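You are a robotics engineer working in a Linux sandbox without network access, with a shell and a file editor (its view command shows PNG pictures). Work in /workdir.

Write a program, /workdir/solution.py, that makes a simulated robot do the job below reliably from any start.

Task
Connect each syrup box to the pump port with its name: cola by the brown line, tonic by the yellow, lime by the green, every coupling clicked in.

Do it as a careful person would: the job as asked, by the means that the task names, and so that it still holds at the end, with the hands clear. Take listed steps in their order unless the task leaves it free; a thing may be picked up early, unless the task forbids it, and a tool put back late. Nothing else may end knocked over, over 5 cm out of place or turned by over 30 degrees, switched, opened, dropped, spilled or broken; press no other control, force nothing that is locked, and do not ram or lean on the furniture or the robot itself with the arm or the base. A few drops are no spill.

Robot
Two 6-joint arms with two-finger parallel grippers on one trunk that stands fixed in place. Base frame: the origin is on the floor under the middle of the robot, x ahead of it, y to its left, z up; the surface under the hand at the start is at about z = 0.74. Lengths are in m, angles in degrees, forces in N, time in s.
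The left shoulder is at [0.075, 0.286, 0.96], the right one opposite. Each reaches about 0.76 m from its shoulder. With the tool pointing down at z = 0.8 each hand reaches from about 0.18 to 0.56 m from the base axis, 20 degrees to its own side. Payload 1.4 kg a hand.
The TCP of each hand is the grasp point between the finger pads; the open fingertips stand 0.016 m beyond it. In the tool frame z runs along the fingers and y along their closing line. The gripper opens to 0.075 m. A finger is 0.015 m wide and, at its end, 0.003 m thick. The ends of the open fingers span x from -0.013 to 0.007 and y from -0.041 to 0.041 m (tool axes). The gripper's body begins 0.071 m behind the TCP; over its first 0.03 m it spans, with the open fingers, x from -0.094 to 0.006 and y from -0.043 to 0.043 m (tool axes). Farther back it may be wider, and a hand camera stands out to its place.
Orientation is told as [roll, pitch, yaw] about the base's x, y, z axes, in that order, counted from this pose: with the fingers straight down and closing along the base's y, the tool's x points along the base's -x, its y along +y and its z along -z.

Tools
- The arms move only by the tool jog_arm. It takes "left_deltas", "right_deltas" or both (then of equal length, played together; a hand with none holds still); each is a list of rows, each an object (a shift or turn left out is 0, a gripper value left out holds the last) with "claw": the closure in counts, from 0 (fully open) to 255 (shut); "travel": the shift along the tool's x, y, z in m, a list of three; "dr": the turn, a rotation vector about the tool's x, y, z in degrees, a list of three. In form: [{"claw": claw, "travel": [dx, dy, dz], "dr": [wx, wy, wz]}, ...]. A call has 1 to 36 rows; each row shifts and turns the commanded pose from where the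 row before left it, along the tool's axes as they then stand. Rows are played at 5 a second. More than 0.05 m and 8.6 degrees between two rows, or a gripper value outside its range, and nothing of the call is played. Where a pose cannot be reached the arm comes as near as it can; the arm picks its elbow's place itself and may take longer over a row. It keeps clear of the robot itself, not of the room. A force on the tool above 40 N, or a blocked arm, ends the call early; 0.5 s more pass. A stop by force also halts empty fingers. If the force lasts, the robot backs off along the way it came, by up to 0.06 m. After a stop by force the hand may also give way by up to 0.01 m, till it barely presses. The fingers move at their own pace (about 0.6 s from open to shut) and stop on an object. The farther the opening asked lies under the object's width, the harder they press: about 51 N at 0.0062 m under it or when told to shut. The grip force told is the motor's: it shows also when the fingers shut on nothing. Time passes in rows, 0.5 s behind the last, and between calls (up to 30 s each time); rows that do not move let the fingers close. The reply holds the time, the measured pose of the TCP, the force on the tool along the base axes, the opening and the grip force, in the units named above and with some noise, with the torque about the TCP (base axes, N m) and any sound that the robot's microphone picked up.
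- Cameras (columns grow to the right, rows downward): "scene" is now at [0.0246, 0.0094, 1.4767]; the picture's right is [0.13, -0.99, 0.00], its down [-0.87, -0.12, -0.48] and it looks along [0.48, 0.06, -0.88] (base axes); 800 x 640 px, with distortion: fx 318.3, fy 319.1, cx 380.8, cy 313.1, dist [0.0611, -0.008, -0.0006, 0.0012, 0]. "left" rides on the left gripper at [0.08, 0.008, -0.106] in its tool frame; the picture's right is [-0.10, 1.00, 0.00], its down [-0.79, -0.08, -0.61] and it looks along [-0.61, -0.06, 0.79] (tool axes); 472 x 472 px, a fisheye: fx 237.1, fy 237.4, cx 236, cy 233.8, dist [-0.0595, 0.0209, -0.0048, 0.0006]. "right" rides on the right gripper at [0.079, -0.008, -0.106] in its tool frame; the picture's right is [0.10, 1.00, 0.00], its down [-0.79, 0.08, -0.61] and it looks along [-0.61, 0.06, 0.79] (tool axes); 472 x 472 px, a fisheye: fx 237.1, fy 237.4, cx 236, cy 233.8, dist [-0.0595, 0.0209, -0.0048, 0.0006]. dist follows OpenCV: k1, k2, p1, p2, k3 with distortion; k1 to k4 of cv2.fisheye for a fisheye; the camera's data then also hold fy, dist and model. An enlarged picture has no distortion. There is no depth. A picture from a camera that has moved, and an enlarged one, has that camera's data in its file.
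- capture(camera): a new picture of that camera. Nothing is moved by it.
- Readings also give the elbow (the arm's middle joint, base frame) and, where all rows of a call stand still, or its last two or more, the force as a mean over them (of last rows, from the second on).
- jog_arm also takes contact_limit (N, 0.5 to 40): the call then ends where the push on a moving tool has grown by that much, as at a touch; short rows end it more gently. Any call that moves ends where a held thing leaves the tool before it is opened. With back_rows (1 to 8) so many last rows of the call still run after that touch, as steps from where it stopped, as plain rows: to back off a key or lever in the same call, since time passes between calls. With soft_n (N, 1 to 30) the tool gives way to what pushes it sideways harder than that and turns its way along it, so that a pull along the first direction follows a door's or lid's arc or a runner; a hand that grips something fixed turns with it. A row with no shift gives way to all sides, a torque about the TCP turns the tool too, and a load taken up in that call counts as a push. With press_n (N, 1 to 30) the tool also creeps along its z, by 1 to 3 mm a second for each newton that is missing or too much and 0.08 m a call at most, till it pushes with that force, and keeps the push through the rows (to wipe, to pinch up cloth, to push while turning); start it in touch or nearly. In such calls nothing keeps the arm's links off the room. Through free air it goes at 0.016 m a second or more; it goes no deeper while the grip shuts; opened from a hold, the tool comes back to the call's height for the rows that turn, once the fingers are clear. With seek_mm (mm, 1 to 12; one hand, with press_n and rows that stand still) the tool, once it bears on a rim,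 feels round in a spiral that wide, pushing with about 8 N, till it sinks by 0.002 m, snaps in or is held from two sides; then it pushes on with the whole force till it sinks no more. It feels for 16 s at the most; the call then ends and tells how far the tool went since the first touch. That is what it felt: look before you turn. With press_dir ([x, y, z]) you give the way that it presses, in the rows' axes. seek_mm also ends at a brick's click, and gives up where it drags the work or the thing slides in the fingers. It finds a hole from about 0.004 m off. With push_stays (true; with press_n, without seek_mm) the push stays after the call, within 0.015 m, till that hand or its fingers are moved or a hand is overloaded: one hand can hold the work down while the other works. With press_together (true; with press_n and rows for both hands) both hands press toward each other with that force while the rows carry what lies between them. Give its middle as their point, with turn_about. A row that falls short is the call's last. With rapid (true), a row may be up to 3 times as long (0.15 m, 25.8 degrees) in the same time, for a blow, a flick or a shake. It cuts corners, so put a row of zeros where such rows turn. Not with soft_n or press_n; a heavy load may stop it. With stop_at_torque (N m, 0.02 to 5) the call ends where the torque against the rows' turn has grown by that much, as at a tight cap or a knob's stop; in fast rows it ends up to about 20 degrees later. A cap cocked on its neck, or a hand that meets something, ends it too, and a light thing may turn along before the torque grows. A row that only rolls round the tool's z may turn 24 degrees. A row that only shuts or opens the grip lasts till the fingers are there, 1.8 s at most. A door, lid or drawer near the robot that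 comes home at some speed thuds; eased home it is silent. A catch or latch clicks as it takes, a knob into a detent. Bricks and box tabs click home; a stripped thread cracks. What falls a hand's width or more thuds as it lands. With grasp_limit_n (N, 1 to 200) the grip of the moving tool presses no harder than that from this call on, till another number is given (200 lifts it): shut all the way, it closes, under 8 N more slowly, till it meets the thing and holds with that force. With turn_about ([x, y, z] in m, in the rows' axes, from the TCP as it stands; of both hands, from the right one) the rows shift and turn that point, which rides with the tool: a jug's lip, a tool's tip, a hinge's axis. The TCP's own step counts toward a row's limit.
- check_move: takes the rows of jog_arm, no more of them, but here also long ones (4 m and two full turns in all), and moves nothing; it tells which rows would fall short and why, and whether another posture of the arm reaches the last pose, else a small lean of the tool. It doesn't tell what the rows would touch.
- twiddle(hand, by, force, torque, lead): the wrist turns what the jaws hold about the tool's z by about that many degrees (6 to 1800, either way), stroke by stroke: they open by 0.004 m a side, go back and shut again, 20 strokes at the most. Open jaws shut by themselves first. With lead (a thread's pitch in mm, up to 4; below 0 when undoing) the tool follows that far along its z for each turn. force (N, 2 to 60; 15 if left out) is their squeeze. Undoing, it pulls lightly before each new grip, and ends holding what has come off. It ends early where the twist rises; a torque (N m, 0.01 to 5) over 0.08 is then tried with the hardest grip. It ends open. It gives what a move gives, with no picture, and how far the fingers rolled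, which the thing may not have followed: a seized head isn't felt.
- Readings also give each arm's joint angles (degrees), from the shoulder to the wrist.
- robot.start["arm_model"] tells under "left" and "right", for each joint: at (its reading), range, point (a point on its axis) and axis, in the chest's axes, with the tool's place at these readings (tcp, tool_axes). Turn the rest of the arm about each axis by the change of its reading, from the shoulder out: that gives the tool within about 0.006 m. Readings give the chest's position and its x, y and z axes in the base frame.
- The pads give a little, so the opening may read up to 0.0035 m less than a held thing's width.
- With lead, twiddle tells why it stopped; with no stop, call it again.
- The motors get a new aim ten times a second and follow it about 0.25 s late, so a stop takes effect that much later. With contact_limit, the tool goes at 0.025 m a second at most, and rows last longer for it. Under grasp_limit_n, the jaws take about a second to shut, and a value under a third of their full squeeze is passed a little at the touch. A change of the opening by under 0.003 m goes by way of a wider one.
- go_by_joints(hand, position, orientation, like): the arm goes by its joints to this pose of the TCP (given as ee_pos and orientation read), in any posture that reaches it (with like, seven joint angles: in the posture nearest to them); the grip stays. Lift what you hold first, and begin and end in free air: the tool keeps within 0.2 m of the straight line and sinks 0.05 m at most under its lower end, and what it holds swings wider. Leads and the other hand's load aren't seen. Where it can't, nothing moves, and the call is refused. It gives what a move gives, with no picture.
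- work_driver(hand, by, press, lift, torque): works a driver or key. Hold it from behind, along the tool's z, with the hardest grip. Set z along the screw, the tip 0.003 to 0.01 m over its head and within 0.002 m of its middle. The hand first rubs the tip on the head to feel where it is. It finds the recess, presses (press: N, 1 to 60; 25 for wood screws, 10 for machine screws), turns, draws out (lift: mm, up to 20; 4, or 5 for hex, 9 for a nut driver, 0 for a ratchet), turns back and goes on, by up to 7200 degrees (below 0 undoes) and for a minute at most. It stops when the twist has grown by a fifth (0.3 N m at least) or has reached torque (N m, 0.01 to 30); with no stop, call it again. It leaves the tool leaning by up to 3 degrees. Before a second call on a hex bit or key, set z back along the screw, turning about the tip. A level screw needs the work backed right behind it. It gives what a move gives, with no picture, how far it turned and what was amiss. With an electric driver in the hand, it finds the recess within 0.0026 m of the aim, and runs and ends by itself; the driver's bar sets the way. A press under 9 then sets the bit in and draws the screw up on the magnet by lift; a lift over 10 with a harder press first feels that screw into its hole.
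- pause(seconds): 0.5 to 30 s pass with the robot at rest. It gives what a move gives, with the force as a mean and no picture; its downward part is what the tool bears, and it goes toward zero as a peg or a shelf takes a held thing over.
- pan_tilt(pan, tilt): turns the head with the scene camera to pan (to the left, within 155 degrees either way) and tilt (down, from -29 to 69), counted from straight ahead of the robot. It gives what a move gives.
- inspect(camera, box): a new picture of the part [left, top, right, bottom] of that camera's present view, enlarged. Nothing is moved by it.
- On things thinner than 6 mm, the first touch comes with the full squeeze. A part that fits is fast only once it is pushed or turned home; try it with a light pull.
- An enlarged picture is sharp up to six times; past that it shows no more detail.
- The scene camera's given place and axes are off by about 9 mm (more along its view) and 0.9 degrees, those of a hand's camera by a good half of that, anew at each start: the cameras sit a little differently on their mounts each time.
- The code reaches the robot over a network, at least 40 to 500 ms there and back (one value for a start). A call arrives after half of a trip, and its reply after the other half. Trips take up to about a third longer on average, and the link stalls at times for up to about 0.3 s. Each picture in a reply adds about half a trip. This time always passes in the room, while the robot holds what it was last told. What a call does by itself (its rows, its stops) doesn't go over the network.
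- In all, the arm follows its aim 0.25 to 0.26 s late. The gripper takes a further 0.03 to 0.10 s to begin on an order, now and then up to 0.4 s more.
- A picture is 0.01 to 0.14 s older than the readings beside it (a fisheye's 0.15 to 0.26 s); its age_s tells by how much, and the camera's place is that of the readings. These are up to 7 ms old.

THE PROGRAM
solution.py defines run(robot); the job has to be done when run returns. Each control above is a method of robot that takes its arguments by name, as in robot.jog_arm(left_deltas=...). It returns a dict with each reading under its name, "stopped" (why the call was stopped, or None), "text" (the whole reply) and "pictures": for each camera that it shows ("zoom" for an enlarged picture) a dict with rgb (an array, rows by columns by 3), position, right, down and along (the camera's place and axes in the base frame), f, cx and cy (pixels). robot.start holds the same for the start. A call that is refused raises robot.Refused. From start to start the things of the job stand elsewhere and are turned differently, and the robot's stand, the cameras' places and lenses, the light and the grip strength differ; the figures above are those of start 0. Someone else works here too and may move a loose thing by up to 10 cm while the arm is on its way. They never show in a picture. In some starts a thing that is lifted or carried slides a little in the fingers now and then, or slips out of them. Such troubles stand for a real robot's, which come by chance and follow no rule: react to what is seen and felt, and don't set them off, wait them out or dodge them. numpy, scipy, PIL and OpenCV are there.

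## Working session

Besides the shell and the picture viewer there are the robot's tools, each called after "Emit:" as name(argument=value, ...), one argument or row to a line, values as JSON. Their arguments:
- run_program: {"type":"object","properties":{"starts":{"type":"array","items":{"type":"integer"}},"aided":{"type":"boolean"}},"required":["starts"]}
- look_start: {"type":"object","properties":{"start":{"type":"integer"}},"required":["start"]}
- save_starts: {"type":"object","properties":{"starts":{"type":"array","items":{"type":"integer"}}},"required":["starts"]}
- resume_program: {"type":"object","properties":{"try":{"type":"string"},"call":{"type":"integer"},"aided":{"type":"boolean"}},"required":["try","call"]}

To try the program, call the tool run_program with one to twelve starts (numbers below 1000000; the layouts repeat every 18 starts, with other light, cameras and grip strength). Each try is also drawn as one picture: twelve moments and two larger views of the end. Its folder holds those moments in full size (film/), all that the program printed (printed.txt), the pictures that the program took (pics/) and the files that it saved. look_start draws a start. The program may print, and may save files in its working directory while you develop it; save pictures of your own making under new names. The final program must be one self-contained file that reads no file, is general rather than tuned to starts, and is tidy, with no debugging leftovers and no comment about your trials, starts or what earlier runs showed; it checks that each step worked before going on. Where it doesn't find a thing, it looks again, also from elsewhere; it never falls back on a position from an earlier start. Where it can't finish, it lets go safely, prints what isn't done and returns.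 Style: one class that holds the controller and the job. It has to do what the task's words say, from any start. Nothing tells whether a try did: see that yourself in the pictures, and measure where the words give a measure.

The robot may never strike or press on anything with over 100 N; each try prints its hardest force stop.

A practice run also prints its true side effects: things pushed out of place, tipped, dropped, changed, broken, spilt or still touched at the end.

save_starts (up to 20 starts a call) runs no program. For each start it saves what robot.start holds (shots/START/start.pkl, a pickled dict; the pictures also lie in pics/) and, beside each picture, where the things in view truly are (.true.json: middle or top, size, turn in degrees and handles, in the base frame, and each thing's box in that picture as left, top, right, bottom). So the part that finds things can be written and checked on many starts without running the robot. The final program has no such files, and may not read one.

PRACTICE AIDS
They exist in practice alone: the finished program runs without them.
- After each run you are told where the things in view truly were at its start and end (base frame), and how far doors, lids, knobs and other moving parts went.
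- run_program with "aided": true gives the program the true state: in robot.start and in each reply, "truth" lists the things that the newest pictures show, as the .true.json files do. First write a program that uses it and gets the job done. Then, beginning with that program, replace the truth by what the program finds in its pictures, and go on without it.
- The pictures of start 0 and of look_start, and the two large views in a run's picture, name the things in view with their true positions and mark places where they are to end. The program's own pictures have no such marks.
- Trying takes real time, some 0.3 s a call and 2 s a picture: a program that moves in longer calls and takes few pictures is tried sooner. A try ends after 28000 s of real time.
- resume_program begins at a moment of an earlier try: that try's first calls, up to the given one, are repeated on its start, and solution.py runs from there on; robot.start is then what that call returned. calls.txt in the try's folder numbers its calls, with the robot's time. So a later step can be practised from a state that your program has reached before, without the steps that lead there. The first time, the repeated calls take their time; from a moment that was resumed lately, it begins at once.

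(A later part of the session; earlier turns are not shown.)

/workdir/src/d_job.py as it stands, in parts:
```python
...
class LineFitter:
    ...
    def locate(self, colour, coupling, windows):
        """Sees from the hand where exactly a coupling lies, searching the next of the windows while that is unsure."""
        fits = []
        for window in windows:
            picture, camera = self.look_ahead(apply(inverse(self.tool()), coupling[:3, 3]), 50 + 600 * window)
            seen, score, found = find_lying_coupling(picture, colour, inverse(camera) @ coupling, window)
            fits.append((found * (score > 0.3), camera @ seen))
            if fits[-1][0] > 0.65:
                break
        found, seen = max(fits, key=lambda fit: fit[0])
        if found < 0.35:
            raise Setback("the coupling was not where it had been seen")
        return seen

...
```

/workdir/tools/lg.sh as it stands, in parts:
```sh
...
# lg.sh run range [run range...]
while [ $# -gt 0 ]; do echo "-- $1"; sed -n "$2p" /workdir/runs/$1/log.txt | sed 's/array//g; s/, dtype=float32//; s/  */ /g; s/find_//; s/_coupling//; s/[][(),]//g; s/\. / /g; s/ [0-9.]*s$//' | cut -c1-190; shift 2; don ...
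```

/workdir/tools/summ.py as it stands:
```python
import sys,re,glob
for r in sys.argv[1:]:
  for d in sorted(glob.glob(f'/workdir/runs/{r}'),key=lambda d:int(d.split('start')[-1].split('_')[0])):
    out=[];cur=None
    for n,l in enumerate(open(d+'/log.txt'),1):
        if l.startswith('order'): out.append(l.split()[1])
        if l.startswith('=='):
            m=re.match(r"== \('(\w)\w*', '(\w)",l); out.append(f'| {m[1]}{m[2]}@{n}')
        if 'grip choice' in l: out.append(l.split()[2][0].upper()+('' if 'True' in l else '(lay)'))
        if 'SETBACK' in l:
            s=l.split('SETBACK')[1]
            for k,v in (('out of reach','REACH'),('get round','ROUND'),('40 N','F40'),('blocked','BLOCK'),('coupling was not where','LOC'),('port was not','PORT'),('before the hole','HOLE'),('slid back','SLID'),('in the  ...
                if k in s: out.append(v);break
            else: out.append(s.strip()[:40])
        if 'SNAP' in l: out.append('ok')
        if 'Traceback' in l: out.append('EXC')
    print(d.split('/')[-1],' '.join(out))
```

```bash
cd /workdir; python3 tools/summ.py '028_*'; awk '/== \(.box., .TONIC/{f=1} /== \(.pump., .TONIC/{f=0} /== \(.box., .COLA/{f=0} f' runs/028_start227/log.txt | grep "==\|choice\|lying\|  grip \|SETB\|find_coup" | cut -c1-150 | sed 's/array//g; s/, dtype=float32//; s/find_lying_coupling//' | tail -n +9 | head -75
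```

```text
028_start218 | pC@3 R SQUARE | pC@32 R ok | pL@73 R SQUARE | pL@93 R ok | bL@132 L(lay) | bL@149 L SQUARE | bL@177 L ok | bT@218 L SQUARE | bT@239 L ok | pT@276 R SQUARE | pT@306 R ok | bC@350 L SQUARE | bC@370 L injected t 664.4 | bC@402 L ok
028_start225 | pC@3 L SQUARE | pC@42 L ok | pL@86 R SQUARE | pL@112 L ok | bL@149 L(lay) | bL@169 L SQUARE | bL@209 L(lay) | bL@230 L F40 | bL@243 L ok | bT@293 L SQUARE | bT@314 L ok | pT@353 R SQUARE | pT@386 L ok | bC@428 L SQUARE | bC@449 L injected t 722.9 | bC@481 L ok
028_start227 | pC@3 R SQUARE | pC@32 R ok | pL@69 R SQUARE | pL@90 R ok | bL@127 L(lay) | bL@148 L SQUARE | bL@176 L ROUND | bL@194 L ok | bT@238 L SQUARE | bT@253 L F40 | bT@271 L SQUARE | bT@290 L SQUARE | bT@309 L SQUARE | bT@328 L SQUARE | bT@347 L SQUARE | pT@366 R SQUARE | pT@394 R ok | bC@431 L SQUARE | bC@452 L injected t 857.4 | bC@488 L ok | bT@516 L(lay) | bT@536 L SQUARE | bT@561 L LOC | bT@572 L LOC | bT@585 L(lay) LOC | bT@601 L LOC | bT@612 L LOC
  SETBACK the fingers did not hold the coupling squarely t 421.7
== ('box', 'TONIC') t 429.3
  #109 find_couplings [(1.01, [0.34, -0.257], -72), (0.98, [0.364, 0.247], 53), (0.45, [0.658, 0.458], 12)] 0.6s
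  grip choice left rpy [  0. -30.  16.] w 0.040 at [-8.7 -2.5 -4. ] True room 115 clutter 0.07 margin 28 2.9s
  #110  (0.04, ([14.4, 11.9, -2.6, -0.1, -3.9, -1.9]), ([0.66, 0.9 ])) 3.3s
  #111  (0.008, ([-1.3,  2.3,  0.7,  0.5,  0.1,  0.6]), ([0.67, 0.86])) 0.8s
  #112  (0.008, ([-2.9, -0.8,  0.2, -0. ,  0.3,  0.2]), ([0.54, 0.89])) 0.8s
  #113  (0.008, ([-2.5,  3.4,  0.9,  0. ,  0.3,  2.6]), ([0.48, 0.82])) 0.8s
  #114  (0.008, ([-0.3,  0.6,  0.3,  0.2, -0. , -0. ]), ([0.53, 0.8 ])) 0.8s
  grip 0.0078 56.0
  SETBACK stopped in row 1 (left hand): the force on the tool passed its limit at 40 N (the readings are from after the stop); the commanded pose is n
== ('box', 'TONIC') t 464.1
  #117 find_couplings [(1.0, [0.334, -0.241], -78), (0.97, [0.364, 0.278], 72), (0.44, [0.658, 0.458], 12)] 0.7s
  grip choice left rpy [  0. -30.   0.] w 0.034 at [-9.   0.   1.5] True room 119 clutter 0.43 margin 32 3.2s
  #118  (0.04, ([21.9,  7.6, -2.1, -1. , -0.9, -1.9]), ([0.57, 0.96])) 2.9s
  #119  (0.008, ([-2.4,  3.1, -0.2,  0.8, -0.5,  0.2]), ([0.62, 0.91])) 0.8s
  #120  (0.008, ([-3.9, -0.5,  0.6, -0. ,  0.3, -0.3]), ([0.55, 0.88])) 0.8s
  #121  (0.008, ([-0.7, -6.3,  0.8, -0.5, -3.8, -3.7]), ([0.47, 0.66])) 0.8s
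  #122  (0.008, ([ 0.9, -1.3, -0.6,  1.2,  1.8, -7.2]), ([0.42, 0.81])) 0.8s
  #123  (0.008, ([ 4.1, -0.8,  1. ,  3.7,  0.3, -0.5]), ([0.49, 0.85])) 0.8s
  grip 0.0002 39.9
  SETBACK the fingers did not hold the coupling squarely t 493.8
== ('box', 'TONIC') t 501.8
  #126 find_couplings [(0.99, [0.33, -0.233], -78), (0.98, [0.373, 0.283], 66), (0.45, [0.658, 0.458], 12)] 0.7s
  grip choice left rpy [ -0. -30. -24.] w 0.045 at [-8.2  3.7  1.5] True room 107 clutter 0.29 margin 36 3.1s
  #127  (0.04, ([19.4, 10.3,  0.2, -3.5, -1.9, -1.1]), ([0.66, 0.89])) 3.2s
  #128  (0.008, ([-2.2,  1.9, -1.3, -0.5, -0.7,  0.1]), ([0.64, 0.84])) 0.8s
  #129  (0.008, ([-3.3, -0.9,  0.7,  0.3, -0.1,  0.2]), ([0.63, 0.85])) 0.7s
  #130  (0.008, ([-2. ,  3.9,  0.9, -2.4,  0. ,  1.1]), ([0.52, 0.85])) 0.8s
  #131  (0.008, ([1.4, 7. , 1.4, 5.8, 0.5, 3.9]), ([0.56, 0.78])) 0.8s
  #132  (0.008, ([-1.9,  4.3, -1.5, -5.4, -0.8,  0.8]), ([0.48, 0.84])) 0.7s
  grip 0.0334 56.4
  SETBACK the fingers did not hold the coupling squarely t 535.3
== ('box', 'TONIC') t 543.0
  #135 find_couplings [(1.01, [0.327, -0.223], -84), (0.99, [0.357, 0.293], 66), (0.44, [0.658, 0.458], 12)] 0.7s
  grip choice left rpy [  0. -15.   0.] w 0.034 at [-11.2   0.    1.5] True room 113 clutter 0.44 margin 45 2.4s
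  #136  (0.04, ([21.9, 11.6, -3.9, -0.3, -3.8, -0.6]), ([0.65, 0.9 ])) 2.3s
  #137  (0.008, ([-3.2,  3.3, -0.2,  0.6, -0.3,  0. ]), ([0.66, 0.92])) 0.7s
  #138  (0.008, ([-3.4, -1.8,  0.6,  0.1,  0.1, -0.1]), ([0.6 , 0.85])) 0.7s
  #139  (0.008, ([-1.1, -3.8, -2.1, -0.5,  0.1, -0. ]), ([0.57, 0.89])) 0.7s
  #140  (0.008, ([ 0.4,  3.9,  1. ,  0.9, -0.2,  0.2]), ([0.52, 0.78])) 0.7s
  #141  (0.008, ([-0.4,  2.7, -2. , -1. ,  0.2, -0.2]), ([0.55, 0.86])) 0.6s
  grip 0.0337 56.1
  SETBACK the fingers did not hold the coupling squarely t 574.5
== ('box', 'TONIC') t 582.9
  #144 find_couplings [(1.01, [0.327, -0.223], -84), (1.0, [0.348, 0.298], 72), (0.45, [0.658, 0.458], 12)] 0.6s
  grip choice left rpy [ -0. -30. -24.] w 0.045 at [-8.2  3.7  1.5] True room 132 clutter 0.34 margin 31 3.3s
  #145  (0.04, ([21.4,  7.8, -0.2, -0.8, -3.4, -0.5]), ([0.63, 0.87])) 3.0s
  #146  (0.008, ([-1.8,  3.3, -1. ,  0.6, -0.7,  0.6]), ([0.71, 0.89])) 0.8s
  #147  (0.008, ([-3.6, -1.2,  0.1, -0. ,  0.1, -0.1]), ([0.63, 0.81])) 0.8s
  #148  (0.008, ([-1.7,  6.7,  0.8, -0.5,  0.3,  0.9]), ([0.55, 0.82])) 0.8s
  #149  (0.008, ([1. , 4.2, 0.8, 0.3, 0.1, 0.4]), ([0.55, 0.81])) 0.8s
  #150  (0.008, ([-0.2,  5.8, -0.2,  0.2, -0.2,  3.2]), ([0.54, 0.81])) 0.8s
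  grip 0.0334 56.0
  SETBACK the fingers did not hold the coupling squarely t 616.6
== ('box', 'TONIC') t 624.4
  #153 find_couplings [(1.0, [0.324, -0.205], -84), (0.99, [0.331, 0.311], 72), (0.44, [0.658, 0.458], 12)] 0.7s
  grip choice left rpy [  0. -30.   0.] w 0.034 at [-9.   0.   1.5] True room 152 clutter 0.43 margin 36 3.9s
  #154  (0.04, ([23.5,  8.4, -1.2,  0.8, -3.5, -5.4]), ([0.63, 0.91])) 3.0s
  #155  (0.008, ([-2.6,  3.1, -0.7, -0.5, -0.4, -0.1]), ([0.63, 0.89])) 0.8s
  #156  (0.008, ([-3.4, -1.5,  1.1,  0. ,  0.1, -0.1]), ([0.55, 0.87])) 0.9s
  #157  (0.008, ([-0.2, -3.6,  0.1,  0.9,  0.4,  2.2]), ([0.44, 0.82])) 0.8s
  #158  (0.008, ([-1.3, -1.3,  0.3,  1.2,  0.8,  0.5]), ([0.51, 0.88])) 0.9s
  #159  (0.008, ([-0.9,  0.4, -0.3,  2.9,  0.7,  0.4]), ([0.52, 0.86])) 0.8s
  grip 0.0 41.8
  SETBACK the fingers did not hold the coupling squarely t 654.9
== ('box', 'TONIC') t 914.3
  #226 find_couplings [(1.01, [0.261, 0.122], 102), (0.45, [0.66, 0.458], 12), (0.38, [0.664, 0.373], 0)] 0.6s
  grip choice left rpy [  0. -30. 180.] w 0.034 at [ 9. -0. -4.] False room 181 clutter 0.00 margin 22 18.9s
  #227  (0.04, ([ 8.8, -4.4, -4.2, -2. ,  0.7, -0.8]), ([0.69, 0.9 ])) 3.1s
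  #228  (0.008, ([ 0.8,  2.1,  0.1, -0.2, -0.2,  0.3]), ([0.63, 0.9 ])) 0.8s
  #229  (0.008, ([-1.5,  3.4,  0.5, -0.6, -0.3, -0.1]), ([0.57, 0.87])) 0.6s
  #230  (0.008, ([-0.1,  1.5, -0. , -0.3, -0.1,  0.3]), ([0.54, 0.79])) 0.7s
  #231  (0.008, ([-0.3,  0. ,  0.4,  0.2,  0. , -0.2]), ([0.58, 0.86])) 0.7s
  #232  (0.008, ([ 0.7, -1.4,  0.1, -0.3,  0.1,  0.2]), ([0.54, 0.78])) 0.8s
```

```bash
cd /workdir && wc -l src/*.py && cat build.sh && cat src/d_job.py
```

```text
  176 src/a_geom.py
  386 src/b_vis.py
  163 src/c_scene.py
  576 src/d_job.py
   71 src/e_dev.py
   79 src/exp1.py
  106 src/exp2.py
   11 src/exp3.py
   22 src/r1.py
   23 src/r2.py
 1613 total
#!/bin/sh
cd /workdir; cat src/a_geom.py > solution.py; printf '\n\n' >> solution.py; cat src/b_vis.py src/c_scene.py src/d_job.py >> solution.py
[ "$1" = final ] || cat src/e_dev.py >> solution.py
python3 -m py_compile solution.py; rm -rf __pycache__


# ---------------------------------------------------------------- the job

class Setback(Exception):
    """A step did not work, so the coupling has to be tried afresh."""


class LineFitter:
    """Controls the arms and connects the lines, one coupling at a time."""

    HEAD_POSES = ((5, 60), (-20, 64), (30, 64), (5, 45))
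    PARKING = {"left": (0.27, 0.46, 0.99), "right": (0.27, -0.42, 0.99)}
    READY = {"left": (0.29, 0.2, 0.94), "right": (0.29, -0.2, 0.94)}
    CARRY_HEIGHT = 0.87
    TRIES_PER_ROUND = (7, 4, 3)

    def __init__(self, robot):
        self.robot, self.reply = robot, robot.start
        self.arms = {hand: self.describe_arm(hand) for hand in HANDS}
        self.arm = self.arms["left"]
        self.head, self.head_picture = None, None
        self.ports, self.plugged = {}, set()
        self.overview, self.lines = None, {}
        # The poses of the tool at which a coupling was not got hold of, and the ports and hands of failed plugging.
        self.failed_grips, self.failed_plugs = [], []
        # The coupling at work: where it lay, its pose in the hand, its port as that hand sees it, whether it clicked.
        self.lying, self.held, self.port, self.snapped = None, None, None, False

    def describe_arm(self, hand):
        start = self.robot.start
        tool = pose(start[hand + "_ee_pos"], turn(*start[hand + "_orientation"]) @ FINGERS_DOWN)
        chain, lens = arm_chain(start, hand), start["pictures"][hand]
        seed = solve_joints(chain, tool_pose(self.READY[hand], 20), np.radians(start[hand + "_joint angles"])[JOINTS])
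        return SimpleNamespace(hand=hand, chain=chain, seed=seed, aim=tool, lens=lens, lags=np.radians(FRICTION_LAGS),
                               mount=inverse(tool) @ camera_pose(lens), mount_error=None, shift=np.zeros(3))

    def ask(self, control, **arguments):
        try:
            reply = getattr(self.robot, control)(**arguments)
        except self.robot.Refused as refusal:
            raise Setback(f"{control} was refused: {refusal}") from refusal
        self.snapped = self.snapped or "snap" in reply["text"]
        return reply

    # ------------------------------------------------------------ moving the arm at work

    def tool(self):
        return pose(self.reply[self.arm.hand + "_ee_pos"], turn(*self.reply[self.arm.hand + "_orientation"]) @ FINGERS_DOWN)

    def width(self):
        return self.reply[self.arm.hand + "_width"]

    def joints(self, goal):
        joints = solve_joints(self.arm.chain, goal, self.arm.seed)
        if joints is None:
            raise Setback("a pose was out of reach")
        return joints

    def command(self, joints):
        """The tool's pose at joint angles, kept inside their ranges."""
        low, high = self.arm.chain.limits.T
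        return forward(self.arm.chain, np.clip(joints, low + 0.035, high - 0.035))[0]

    def play(self, poses, width=None, step=0.04, rest=1):
        """Commands the poses in turn, and the opening if one is given."""
        arm, path = self.arm, [self.arm.aim]
        for start, goal in itertools.pairwise([arm.aim, *poses]):
            way = offset(start, goal)
            count = int(np.ceil(max(np.linalg.norm(way[:3]) / step, np.degrees(np.linalg.norm(way[3:])) / 7.5, 1)))
            path += [self.command(self.joints(nudged(start, way * (k + 1) / count))) for k in range(count)]
        path += rest * path[-1:]
        for first in range(0, len(path) - 1, 36):
            part = path[first:first + 37]
            rows = rows_along(part)
            if width is not None:
                rows[0]["claw"] = int(round(255 * (1 - width / FULL_OPENING)))
            self.reply = self.ask("jog_arm", **{arm.hand + "_deltas": rows})
            arm.aim = part[-1]
            if self.reply["stopped"] or "out of reach" in self.reply["text"]:
                arm.aim = self.tool()
                raise Setback(self.reply["stopped"] or "a pose was out of reach")

    def lag(self, change):
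        """How far each joint's command has to lead it, for a change of its angle."""
        backward, onward = self.arm.lags
        return (backward + onward + np.clip(change / np.radians(0.3), -1, 1) * (onward - backward)) / 2

    def reach(self, goal, via=(), width=None, step=0.012, in_free_air=True):
        """Brings the tool itself to goal, allowing for the joints' friction and sag, and learns these anew."""
        before, wanted = self.joints(via[-1] if via else self.tool()), self.joints(goal)
        self.play([*via, self.command(wanted + self.lag(wanted - before))], width, step)
        if in_free_air:
            after, usual = self.joints(self.tool()), np.radians(FRICTION_LAGS)
            lead, moved = self.joints(self.arm.aim) - after, np.abs(after - before) > np.radians(2.5 if via else 0.8)
            surprise = lead - np.where(moved, self.lag(after - before), np.clip(lead, *self.arm.lags))
            onward = np.where(moved, after > before, surprise > 0)
            lags = self.arm.lags + np.clip(surprise, -0.025, 0.025) * np.where([~onward, onward], 0.7, 0.35)
            self.arm.lags = np.clip(lags, usual - 0.055, usual + 0.055)

    def park(self):
        """Lifts the hand clear and takes it, close by the trunk, out of the head camera's way."""
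        tool, parking = self.tool(), tool_pose(self.PARKING[self.arm.hand])
        if tool[2, 3] < 0.89:
            with contextlib.suppress(Setback):
                self.play([pose([min(0.0, 0.4 - tool[0, 3]) / 2, 0, 0.92 - tool[2, 3]]) @ self.arm.aim], rest=0)
        if abs(tool[1, 3]) < 0.3:
            with contextlib.suppress(Setback):
                self.play([tool_pose(self.READY[self.arm.hand])], rest=0)
        like = np.insert(np.degrees(self.joints(parking)), 2, 0).tolist()
        try:
            self.reply = self.ask("go_by_joints", hand=self.arm.hand, position=parking[:3, 3].tolist(), orientation=[0, 0, 0], like=like)
            self.arm.aim = self.tool() if self.reply["stopped"] else parking
        except Setback:
            with contextlib.suppress(Setback):
                self.play([parking])

    # ------------------------------------------------------------ looking

    def look_down(self, head, x_range, y_range):
        """An enlarged picture of a part of the table, taken with the head at a pan and tilt."""
        if head != self.head:
            self.reply = self.ask("pan_tilt", pan=head[0], tilt=head[1])
            self.head, self.head_picture = head, self.ask("capture", camera="scene")["pictures"]["scene"]
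        picture = self.head_picture
        corners = apply(inverse(camera_pose(picture)), list(itertools.product(x_range, y_range, (TABLE, TABLE + 0.06))))
        pixels = np.clip(project(picture, corners), 0, picture["rgb"].shape[1::-1])
        return self.ask("inspect", camera="scene", box=[int(v) for v in (*pixels.min(axis=0), *pixels.max(axis=0))])["pictures"]["zoom"]

    def look_ahead(self, point, half_size):
        """An enlarged picture from the hand around a point of the tool's frame, and the camera's pose."""
        error = np.eye(4) if self.arm.mount_error is None else self.arm.mount_error
        column, row = project(self.arm.lens, apply(inverse(self.arm.mount) @ error, point))[0]
        box = np.clip([column - half_size, row - half_size, column + half_size, row + half_size], 0, self.arm.lens["rgb"].shape[0])
        picture = self.ask("inspect", camera=self.arm.hand, box=[int(v) for v in box])["pictures"]["zoom"]
        return picture, self.tool() @ inverse(self.tool() @ error) @ camera_pose(picture)

    def calibrate(self):
        """Learns from the open fingers where the hand's camera truly sits."""
        self.play([tool_pose(self.READY[self.arm.hand])], 0.06, rest=2)
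        picture, camera = self.look_ahead(FINGER_CORNER, 90)
        expected = inverse(camera) @ self.tool()
        seen, score, found = find_fingers(picture, expected, self.width())
        if score > 0.45 and found > 0.4:
            self.arm.mount_error = inverse(expected) @ seen

    def note_port(self, key, port):
        """Notes where a port now stands. The pump's other ports go with it."""
        if key[0] == "pump" and key in self.ports:
            motion = port @ inverse(self.ports[key])
            self.ports.update({other: motion @ place for other, place in self.ports.items() if other[0] == "pump"})
        self.ports[key] = port

    def survey(self, wanted):
        """Finds the free ports and reads their names, from one place after another till the wanted ones show."""
        free = set()
        for head in self.HEAD_POSES:
            found = [port for y_range in ((-0.05, 0.48), (-0.36, 0.14)) for port in find_ports(self.look_down(head, (0.42, 0.68), y_range))]
            seen = {(kind, name): port for fit, kind, name, port in sorted(found, key=lambda port: port[0]) if fit > 0.7}
            for kind in BODIES:
                row = [key for key in seen if key[0] == kind and key not in self.plugged]
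                if len(row) > (1 if kind == "pump" else 2):
                    ports = lined_up([seen[key] for key in row])
                else:
                    ports = [pose(seen[key][:3, 3], self.ports.get(key, seen[key])[:3, :3]) for key in row]
                for key, port in zip(row, ports):
                    self.note_port(key, port)
            free |= set(seen)
            if free >= set(wanted):
                break
        return free

    def solids(self):
        return [solid for key, port in self.ports.items() for solid in port_solids(key[0], port, key in self.plugged)]

    def partner(self, key):
        return next(kind for kind in BODIES if kind != key[0]), key[1]

    def look_over(self, head):
        self.overview = self.look_down(head, (0.17, 0.66), (-0.45, 0.55))
        self.lines = line_images(self.overview, self.solids())

    def loose_ends(self, name, least):
        """The poses of the couplings of a line that the last look over the table showed in front of the ports."""
        limit = max(port[0, 3] for port in self.ports.values()) + 0.04
        return [end for score, end in find_couplings(self.overview, self.lines[LINES[name]]) if score > least and end[0, 3] < limit]

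    def loose_end(self, key):
        """The pose of the coupling on the table that belongs in a port."""
        port, partner = self.ports[key], self.ports[self.partner(key)]
        wanted = 1 if self.partner(key) in self.plugged else 2

        def detour(coupling):
            return np.linalg.norm((coupling - port)[:2, 3]) - np.linalg.norm((coupling - partner)[:2, 3])

        for head, least in zip(self.HEAD_POSES, (0.6, 0.55, 0.45, 0.35)):
            self.look_over(head)
            ends = self.loose_ends(key[1], least)[:wanted]
            if len(ends) == wanted or ends and detour(ends[0]) < 0:
                return min(ends, key=detour)
        raise Setback("the coupling was not to be seen")

    def hangs_in(self, key):
        """Whether a coupling of the port's own colour is in it."""
        self.look_over(self.HEAD_POSES[0])
        body = np.array(list(itertools.product(np.linspace(-0.034, -0.014, 6), (-0.005, 0, 0.005), [0])))
        places = [apply(self.ports[key], body + [0, aside, 0]) for aside in (-0.012, 0, 0.012)]
        return any(values_at(self.overview, self.lines[LINES[key[1]]], points).mean() > 0.6 for points in places)

    # ------------------------------------------------------------ taking up and laying down

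    def margin(self, arm, goal, rise=0.0):
        """By how many degrees all joints stay inside their ranges at a pose of the tool, and so much above it."""
        margins = []
        for height in {0.0, rise}:
            joints = solve_joints(arm.chain, pose([0, 0, height]) @ goal, arm.seed)
            if joints is None:
                return -180
            margins += [*(joints - arm.chain.limits[:, 0]), *(arm.chain.limits[:, 1] - joints), joints[ELBOW] - LEAST_BEND]
        return np.degrees(min(margins))

    def clutter(self, points, name):
        """The share of the points at which another line than the named one lies."""
        images = [self.lines[colour] for other, colour in LINES.items() if other != name]
        return np.max([values_at(self.overview, image, points) for image in images], axis=0).mean()

    def passable(self, arm, tool):
        """Whether an arm gets down to a pose, with some room to spare, without meeting the robot itself."""
        path = [arm.aim, tool_pose(self.READY[arm.hand])] + [pose([-0.012, 0, height]) @ tool for height in (0.12, 0.06, 0)]
        return "short by" not in self.ask("check_move", **{arm.hand + "_deltas": rows_along(path)})["text"]

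    def likeness(self, tool):
        """How much a pose of the tool is like those at which the fingers failed to take a coupling."""
        steps = [offset(tool, other) for other in self.failed_grips]
        return sum(2 + max(0.0, 1 - np.linalg.norm(step[3:]) / 0.35) for step in steps if np.linalg.norm(step[:3]) < 0.025)

    def effort(self, arm, coupling, key):
        """How ill an arm is suited to bring a coupling to a port."""
        stretch = sum(abs(place[1, 3] - self.READY[arm.hand][1]) for place in (coupling, self.ports[key]))
        strain = np.clip(32 - self.margin(arm, seated(self.ports[key], make_grip())), 0, 32)
        return 3.5 * stretch + strain / 4 + self.failed_plugs.count((key, arm.hand))

    def choose_grip(self, coupling, key):
        """The arm and grip to take a coupling with; its plugs tells whether it will do for the port."""
        efforts, solids, choices = [(self.effort(arm, coupling, key), arm) for arm in self.arms.values()], self.solids(), []
        for grip in all_grips():
            grip.room = room_for_hand(coupling @ grip.tool, grip.width, solids)
            if grip.room > -0.003:
                cost = grip.cost + 20 * (not grip.plugs) + grip.shyness * self.clutter(apply(coupling, grip.swept), key[1])
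                cost += 200 * max(0.008 - grip.room, 0) + 40 * (grip.room < 0.002) + 4 * self.likeness(coupling @ grip.tool)
                choices += [(cost + effort, arm, grip) for effort, arm in efforts]
        for _, arm, grip in sorted(choices, key=lambda choice: choice[0]):
            tool, home = coupling @ grip.tool, seated(self.ports[key], grip)
            if self.margin(arm, tool, 0.145) > 6 and (not grip.plugs or self.margin(arm, home, 0.03) > 12) and self.passable(arm, tool):
                return arm, grip
        raise Setback("the coupling lay out of reach")
< truncated lines 273-312 >
...f.width() < widths[1]:
            raise Setback("the fingers did not hold the coupling squarely")

    def lift(self):
        """The poses that raise the held coupling, first drawing it out from under whatever is over it."""
        coupling = self.tool() @ self.held
        over = apply(pose(-self.arm.shift) @ coupling, list(itertools.product((0, 0.016, NOSE_TIP), (-0.009, 0.009), (0.02, 0.04))))
        ways = np.outer((0, 0.015, 0.025, 0.035), -coupling[:3, 0] * [1, 1, 0] - [0.5, 0, 0])
        back = next((way for way in ways if clearance(over + way, self.solids()) > 0.008), ways[-1])
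        rise = self.CARRY_HEIGHT - coupling[2, 3]
        return [pose(back + [0, 0, height]) @ self.arm.aim for height in (min(rise, 0.008), rise)]

    def lay(self, coupling):
        """Puts the held coupling down at a pose."""
        tool = coupling @ inverse(self.held)
        via = self.lift() + [pose([0, 0, self.CARRY_HEIGHT - coupling[2, 3]]) @ tool]
        self.reach(pose([0, 0, 0.005]) @ tool, via, step=0.025, in_free_air=False)
        self.let_go()

    def let_go(self):
        self.held = None
        with contextlib.suppress(Setback):
            self.play([], max(self.width(), BODY_WIDTH) + 0.012, rest=3)
            self.play([pose([0, 0, 0.04]) @ self.arm.aim @ pose([0, 0, -0.02])], step=0.02, rest=0)

    def better_place(self, key, eagerness):
        """A free place in reach for the held coupling; the more eagerness, the more it nears and faces its port."""
        port, solids = self.ports[key], self.solids()
        side = np.sign(self.ports[self.partner(key)][1, 3] - port[1, 3])
        away = (90 - side * (heading(self.lying) - heading(port))) % 360 - 90
        outline = np.array(list(itertools.product(np.arange(-0.03, 0.031, 0.005), np.arange(-0.025, 0.026, 0.005), [0])))
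        target, places = apply(port, [-0.13, 0, 0]), []
        for angle, x, y in itertools.product(np.linspace(np.clip(away, -45, 45), away, 5), *2 * [np.arange(-0.08, 0.081, 0.01)]):
            place = pose(self.lying[:3, 3] + [x, y, 0], turn(yaw=heading(port) - side * angle))
            unshifted = pose(-self.arm.shift) @ place
            cost = eagerness * (abs(angle) / 10 + 10 * np.linalg.norm((place[:3, 3] - target)[:2])) + abs(angle - away) / 50 + 5 * np.hypot(x, y)
            places.append((cost + 20 * self.clutter(apply(unshifted, outline), key[1]), place, unshifted))
        for _, place, unshifted in sorted(places, key=lambda choice: choice[0]):
            room = min(room_for_hand(unshifted @ make_grip().tool, 0.035, solids), clearance(apply(unshifted, outline), solids))
            if room > 0.022 and self.margin(self.arm, place @ inverse(self.held), 0.125) > 0:
                return place
        return self.lying

    # ------------------------------------------------------------ plugging in

    def before(self, gap, aside=0.0, rise=0.0):
        """The tool's pose that holds the coupling's nose at a gap in front of the port."""
        return self.port @ pose([-gap - NOSE_TIP, aside, rise]) @ inverse(self.held)

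    def nose(self):
        """Where the tip of the held coupling is, in the port's frame."""
        return apply(inverse(self.port) @ self.tool() @ self.held, [NOSE_TIP, 0, 0])

    def see_held(self, colour):
        """Sees how the coupling lies in the fingers. Gives the picture and the camera's pose."""
        self.check_grip()
        picture, camera = self.look_ahead(FINGER_CORNER - [0.018, 0, 0], 48)
        for window in (0.004, 0.01):
            seen, score, found = find_held_coupling(picture, colour, inverse(camera) @ self.tool() @ self.held, window)
            if score > 0.4 and found > 0.45:
                self.held = inverse(self.tool()) @ camera @ seen
                if apply(inverse(self.held), FINGER_CORNER)[0] > -0.002:
                    raise Setback("the coupling had slid back in the fingers")
                return picture, camera
        raise Setback("the coupling was not to be seen in the fingers")

    def unhidden(self, picture, camera):
        tool = inverse(camera) @ self.tool()
        return clear_of_hand(picture, tool @ pose([0, self.held[1, 3], 0]), BODY_WIDTH, tool @ self.held)

    def see_station(self, key):
        """Finds the port from all that the hand sees of it and its neighbours. Tells whether it did."""
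        spacing, row = BODIES[key[0]].spacing, {}
        for other, port in self.ports.items():
            x, y, _ = apply(inverse(self.ports[key]), port[:3, 3])
            if other[0] == key[0] and np.hypot(x, y - spacing * round(y / spacing)) < 0.012:
                row[other] = spacing * round(y / spacing)
        places, free = np.array(list(row.values())), [y for other, y in row.items() if other not in self.plugged]
        picture, camera = self.look_ahead(apply(inverse(self.tool()) @ self.port, [0, places.mean() / 2, 0]), 110)
        seen, score, found = find_station(picture, key[0], places, free, inverse(camera) @ self.port, self.unhidden(picture, camera))
        if score < 0.38 or found < 0.45 or abs(offset(self.port, camera @ seen)[1]) > 0.038:
            return False
        self.port = camera @ seen
        return True

    def find_port(self, key):
        """Carries the coupling to its port and looks down at that from beside it."""
        via, side = self.lift(), np.sign(self.ports[self.partner(key)][1, 3] - self.ports[key][1, 3])
        for gap, aside in ((0.025, 0.035), (0.025, -0.035), (0.05, 0.045), (0.06, -0.04)):
            lookout = self.before(gap, side * aside, self.CARRY_HEIGHT - self.port[2, 3])
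            if self.margin(self.arm, lookout) > 5:
                self.reach(lookout, via, step=0.035)
                self.check_grip()
                via = []
                if self.see_station(key):
                    return
        raise Setback("the port was not where it had been seen")

    def advance(self, key, gap, aside=0.0, rise=0.0):
        """Brings the nose to a gap before the port, which seems to drift as far as the hand is turned otherwise than it reads."""
        way, twist = (self.before(gap, aside, rise) - self.tool())[:3, 3], self.port[:3, :3] @ self.ports[key][:3, :3].T
        self.port = pose(way - twist @ way) @ self.port
        self.reach(self.before(gap, aside, rise), step=np.clip(np.linalg.norm(way) / 4, 0.006, 0.018), in_free_air=gap > 0)

    def see_hole(self, key, known):
        """Finds the hole between the fingers, beyond the held coupling. Tells whether it did."""
        picture, camera = self.see_held(LINES[key[1]])
        seen, score, found = find_hole(picture, inverse(camera) @ self.port, self.unhidden(picture, camera), known)
        if score < 0.5 or found < 0.5:
            return False
        self.port = camera @ seen
        return True

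    def line_up(self, key):
        """Brings the nose close before the hole, always from farther off, and so low that the hole still shows."""
        known, aside, asides = False, 0.0, itertools.cycle((0.009, -0.009, 0.0))
        for allowed in np.linspace(0.0035, 0.007, 5):
            self.advance(key, 0.03, aside, -0.003)
            if not known and not self.see_hole(key, known):
                aside = next(asides)
                continue
            self.advance(key, 0.016, 0, -0.003)
            known, aside = self.see_hole(key, known=True), 0.0
            if known and np.hypot(*self.nose()[1:] - [0, -0.002]) < allowed:
                return
        raise Setback("the nose could not be brought before the hole")

    def enter(self, key, rise):
        """Sets the nose into the hole with a light push, and aims anew where that shows it beside the hole."""
        aim = np.array([0.0, rise])
        for _ in range(3):
            self.line_up(key)
            for gap in (0.006, 0.004, 0.004):
                self.advance(key, gap, *aim)
                self.see_hole(key, known=True)
                if np.hypot(*self.nose()[1:] - aim) < 0.003:
                    break
            self.advance(key, -0.005, *aim)
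            self.bear(range(1, 9), 0.012)
            if self.nose()[0] > 0.005 or not self.see_hole(key, known=True) or np.hypot(*self.nose()[1:]) < 0.0035:
                return
            aim -= 0.5 * self.nose()[1:]

    def bear(self, forces, step, ahead=0.0, lean=np.eye(3)):
        """Pushes the coupling along the port's axis with each of the forces in turn, by commanding poses beyond it."""
        start = self.port @ pose([self.nose()[0] + ahead, 0, 0], lean)
        try:
            joints = self.joints(start @ pose([-NOSE_TIP, 0, 0]) @ inverse(self.held))
        except Setback:
            joints = self.joints(self.tool())
        tool, jacobian = forward(self.arm.chain, joints)
        axis, lever = start[:3, 0], start[:3, 3] - tool[:3, 3]
        onward = np.linalg.pinv(jacobian) @ np.r_[0.01 * axis, 0, 0, 0]
        give = jacobian.T @ np.r_[axis, np.cross(lever, axis)] / STIFFNESS
        with contextlib.suppress(Setback):
            self.play([self.command(joints + self.lag(onward * np.sign(force)) + force * give) for force in forces], step=step)
        self.check_grip()

    def push_home(self):
        """Pushes till the coupling clicks, following what slides away and leaning a little each way if need be."""
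        for force, pitch, yaw in ((26, 0, 0), (31, 0, 0), (31, 0, 0), (31, 0, 3), (31, 0, -3), (31, 3, 0), (31, -3, 0)):
            if self.snapped:
                break
            self.bear(force * np.array([0.4, 0.55, 0.7, 0.85, 1, 1, 0.7, 0.45, 0.2]), 0.045, 0.005, turn(0, pitch, yaw))
            depth, aside, _ = self.nose()
            if depth > NOSE_LENGTH + 0.003 or self.snapped and depth < NOSE_LENGTH - 0.003:
                self.port = self.port @ pose([depth - NOSE_LENGTH, aside, 0], turn(yaw=-np.degrees(aside / 0.12)))
            if depth < 0.003 and force > 26:
                break

    def draw_out(self, limit):
        """Pulls at the coupling with a force that grows to a limit. Tells whether it came out."""
        for force in range(0, limit + 1, 3):
            self.bear([-force], 0.02)
            if self.nose()[0] < -0.001:
                self.snapped = False
                self.reach(self.before(0.025), in_free_air=False)
                return True
        self.bear([0], 0.03)
        return False

    def make_fast(self, key):
        """Pushes the coupling home and tries it with a pull. Tells whether it holds; if not, it is out again."""
        stood = self.port
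        self.push_home()
        self.note_port(key, self.ports[key] @ inverse(stood) @ self.port)
        if self.draw_out(6 if self.snapped else 15):
            return False
        if not self.snapped:
            raise Setback("the coupling stuck")
        return True

    def plug(self, key):
        """Brings the held coupling into its port till it clicks and withstands a pull."""
        self.failed_plugs.append((key, self.arm.hand))
        self.port = pose(self.arm.shift) @ self.ports[key]
        for rise in (0.0005, 0.003, -0.002):
            self.find_port(key)
            self.enter(key, rise)
            if self.make_fast(key):
                return
        raise Setback("the coupling did not click in")

    # ------------------------------------------------------------ the whole job

    def attempt(self, key):
        """Takes a coupling and plugs it in, or lays it where it can be taken better."""
        half_in = pose([NOSE_LENGTH / 2 - NOSE_TIP, 0, 0])
        hanging = key not in self.survey([key]) and self.hangs_in(key)
        coupling = self.ports[key] @ half_in if hanging else self.loose_end(key)
        self.arm, grip = self.choose_grip(coupling, key)
        self.pick(LINES[key[1]], coupling, grip)
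        if hanging:
            self.port = pose((self.lying @ inverse(half_in))[:3, 3], self.ports[key][:3, :3])
            self.lying = self.port @ pose([-0.1, 0, BODY_WIDTH / 2 - HOLE_HEIGHT])
            if self.make_fast(key):
                return
        if grip.plugs:
            self.plug(key)
        else:
            self.lay(self.better_place(key, 0 if grip.by_hose else 1))

    def clear_away(self):
        """Lets go of a coupling that has clicked in, puts down any other, and parks the hand."""
        if self.held is not None:
            raised = self.width() > HOSE_READINGS[0] and (self.tool() @ self.held)[2, 3] > self.lying[2, 3] + 0.015
            inside = self.port is not None and (np.abs(self.nose() - [0.02, 0, 0]) < [0.025, 0.015, 0.015]).all()
            with contextlib.suppress(Setback):
                if raised and not self.snapped and (not inside or self.draw_out(15)):
                    self.lay(self.lying)
        if self.held is not None:
            self.let_go()
        self.park()

    def connect(self, key, tries):
        for _ in range(tries):
            self.snapped = False
            try:
                self.attempt(key)
            except Setback as setback:
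                print(f"{key[1]} {key[0]}: {setback}")
            self.clear_away()
            if self.snapped:
                return self.plugged.add(key)

    def order(self):
        """The free ports, from where the boxes and the pump meet outward, so that no line comes to bar a free port."""
        def rank(key):
            middle = np.mean([port[1, 3] for (kind, _), port in self.ports.items() if kind != key[0]])
            return sum(abs(port[1, 3] - middle) < abs(self.ports[key][1, 3] - middle) for (kind, _), port in self.ports.items() if kind == key[0])

        keys = [key for key in self.ports if key not in self.plugged and self.partner(key) in self.ports]
        return sorted(keys, key=lambda key: (rank(key) > 1, key[0] == "box", rank(key)))

    def check_work(self):
        """Counts a port as open again where its hole shows and its line has a loose end too many."""
        for key in self.plugged & self.survey(set(PORTS) - set(self.ports)):
            self.look_over(self.HEAD_POSES[0])
            if len(self.loose_ends(key[1], 0.6)) > (self.partner(key) not in self.plugged):
                self.plugged.remove(key)

    def run(self):
        for self.arm in self.arms.values():
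            with contextlib.suppress(Setback):
                self.play([tool_pose(self.PARKING[self.arm.hand])], rest=0)
        try:
            self.survey(PORTS)
            for tries in self.TRIES_PER_ROUND:
                for key in self.order():
                    self.connect(key, tries)
                self.check_work()
                if self.plugged == set(PORTS):
                    return print("All three lines are connected and every coupling has clicked in.")
        except Setback as setback:
            print(setback)
        for kind, name in sorted(set(PORTS) - self.plugged):
            print(f"Not done: the {LINES[name]} line is not connected to the {name} {kind} port.")


def run(robot):
    LineFitter(robot).run()
```

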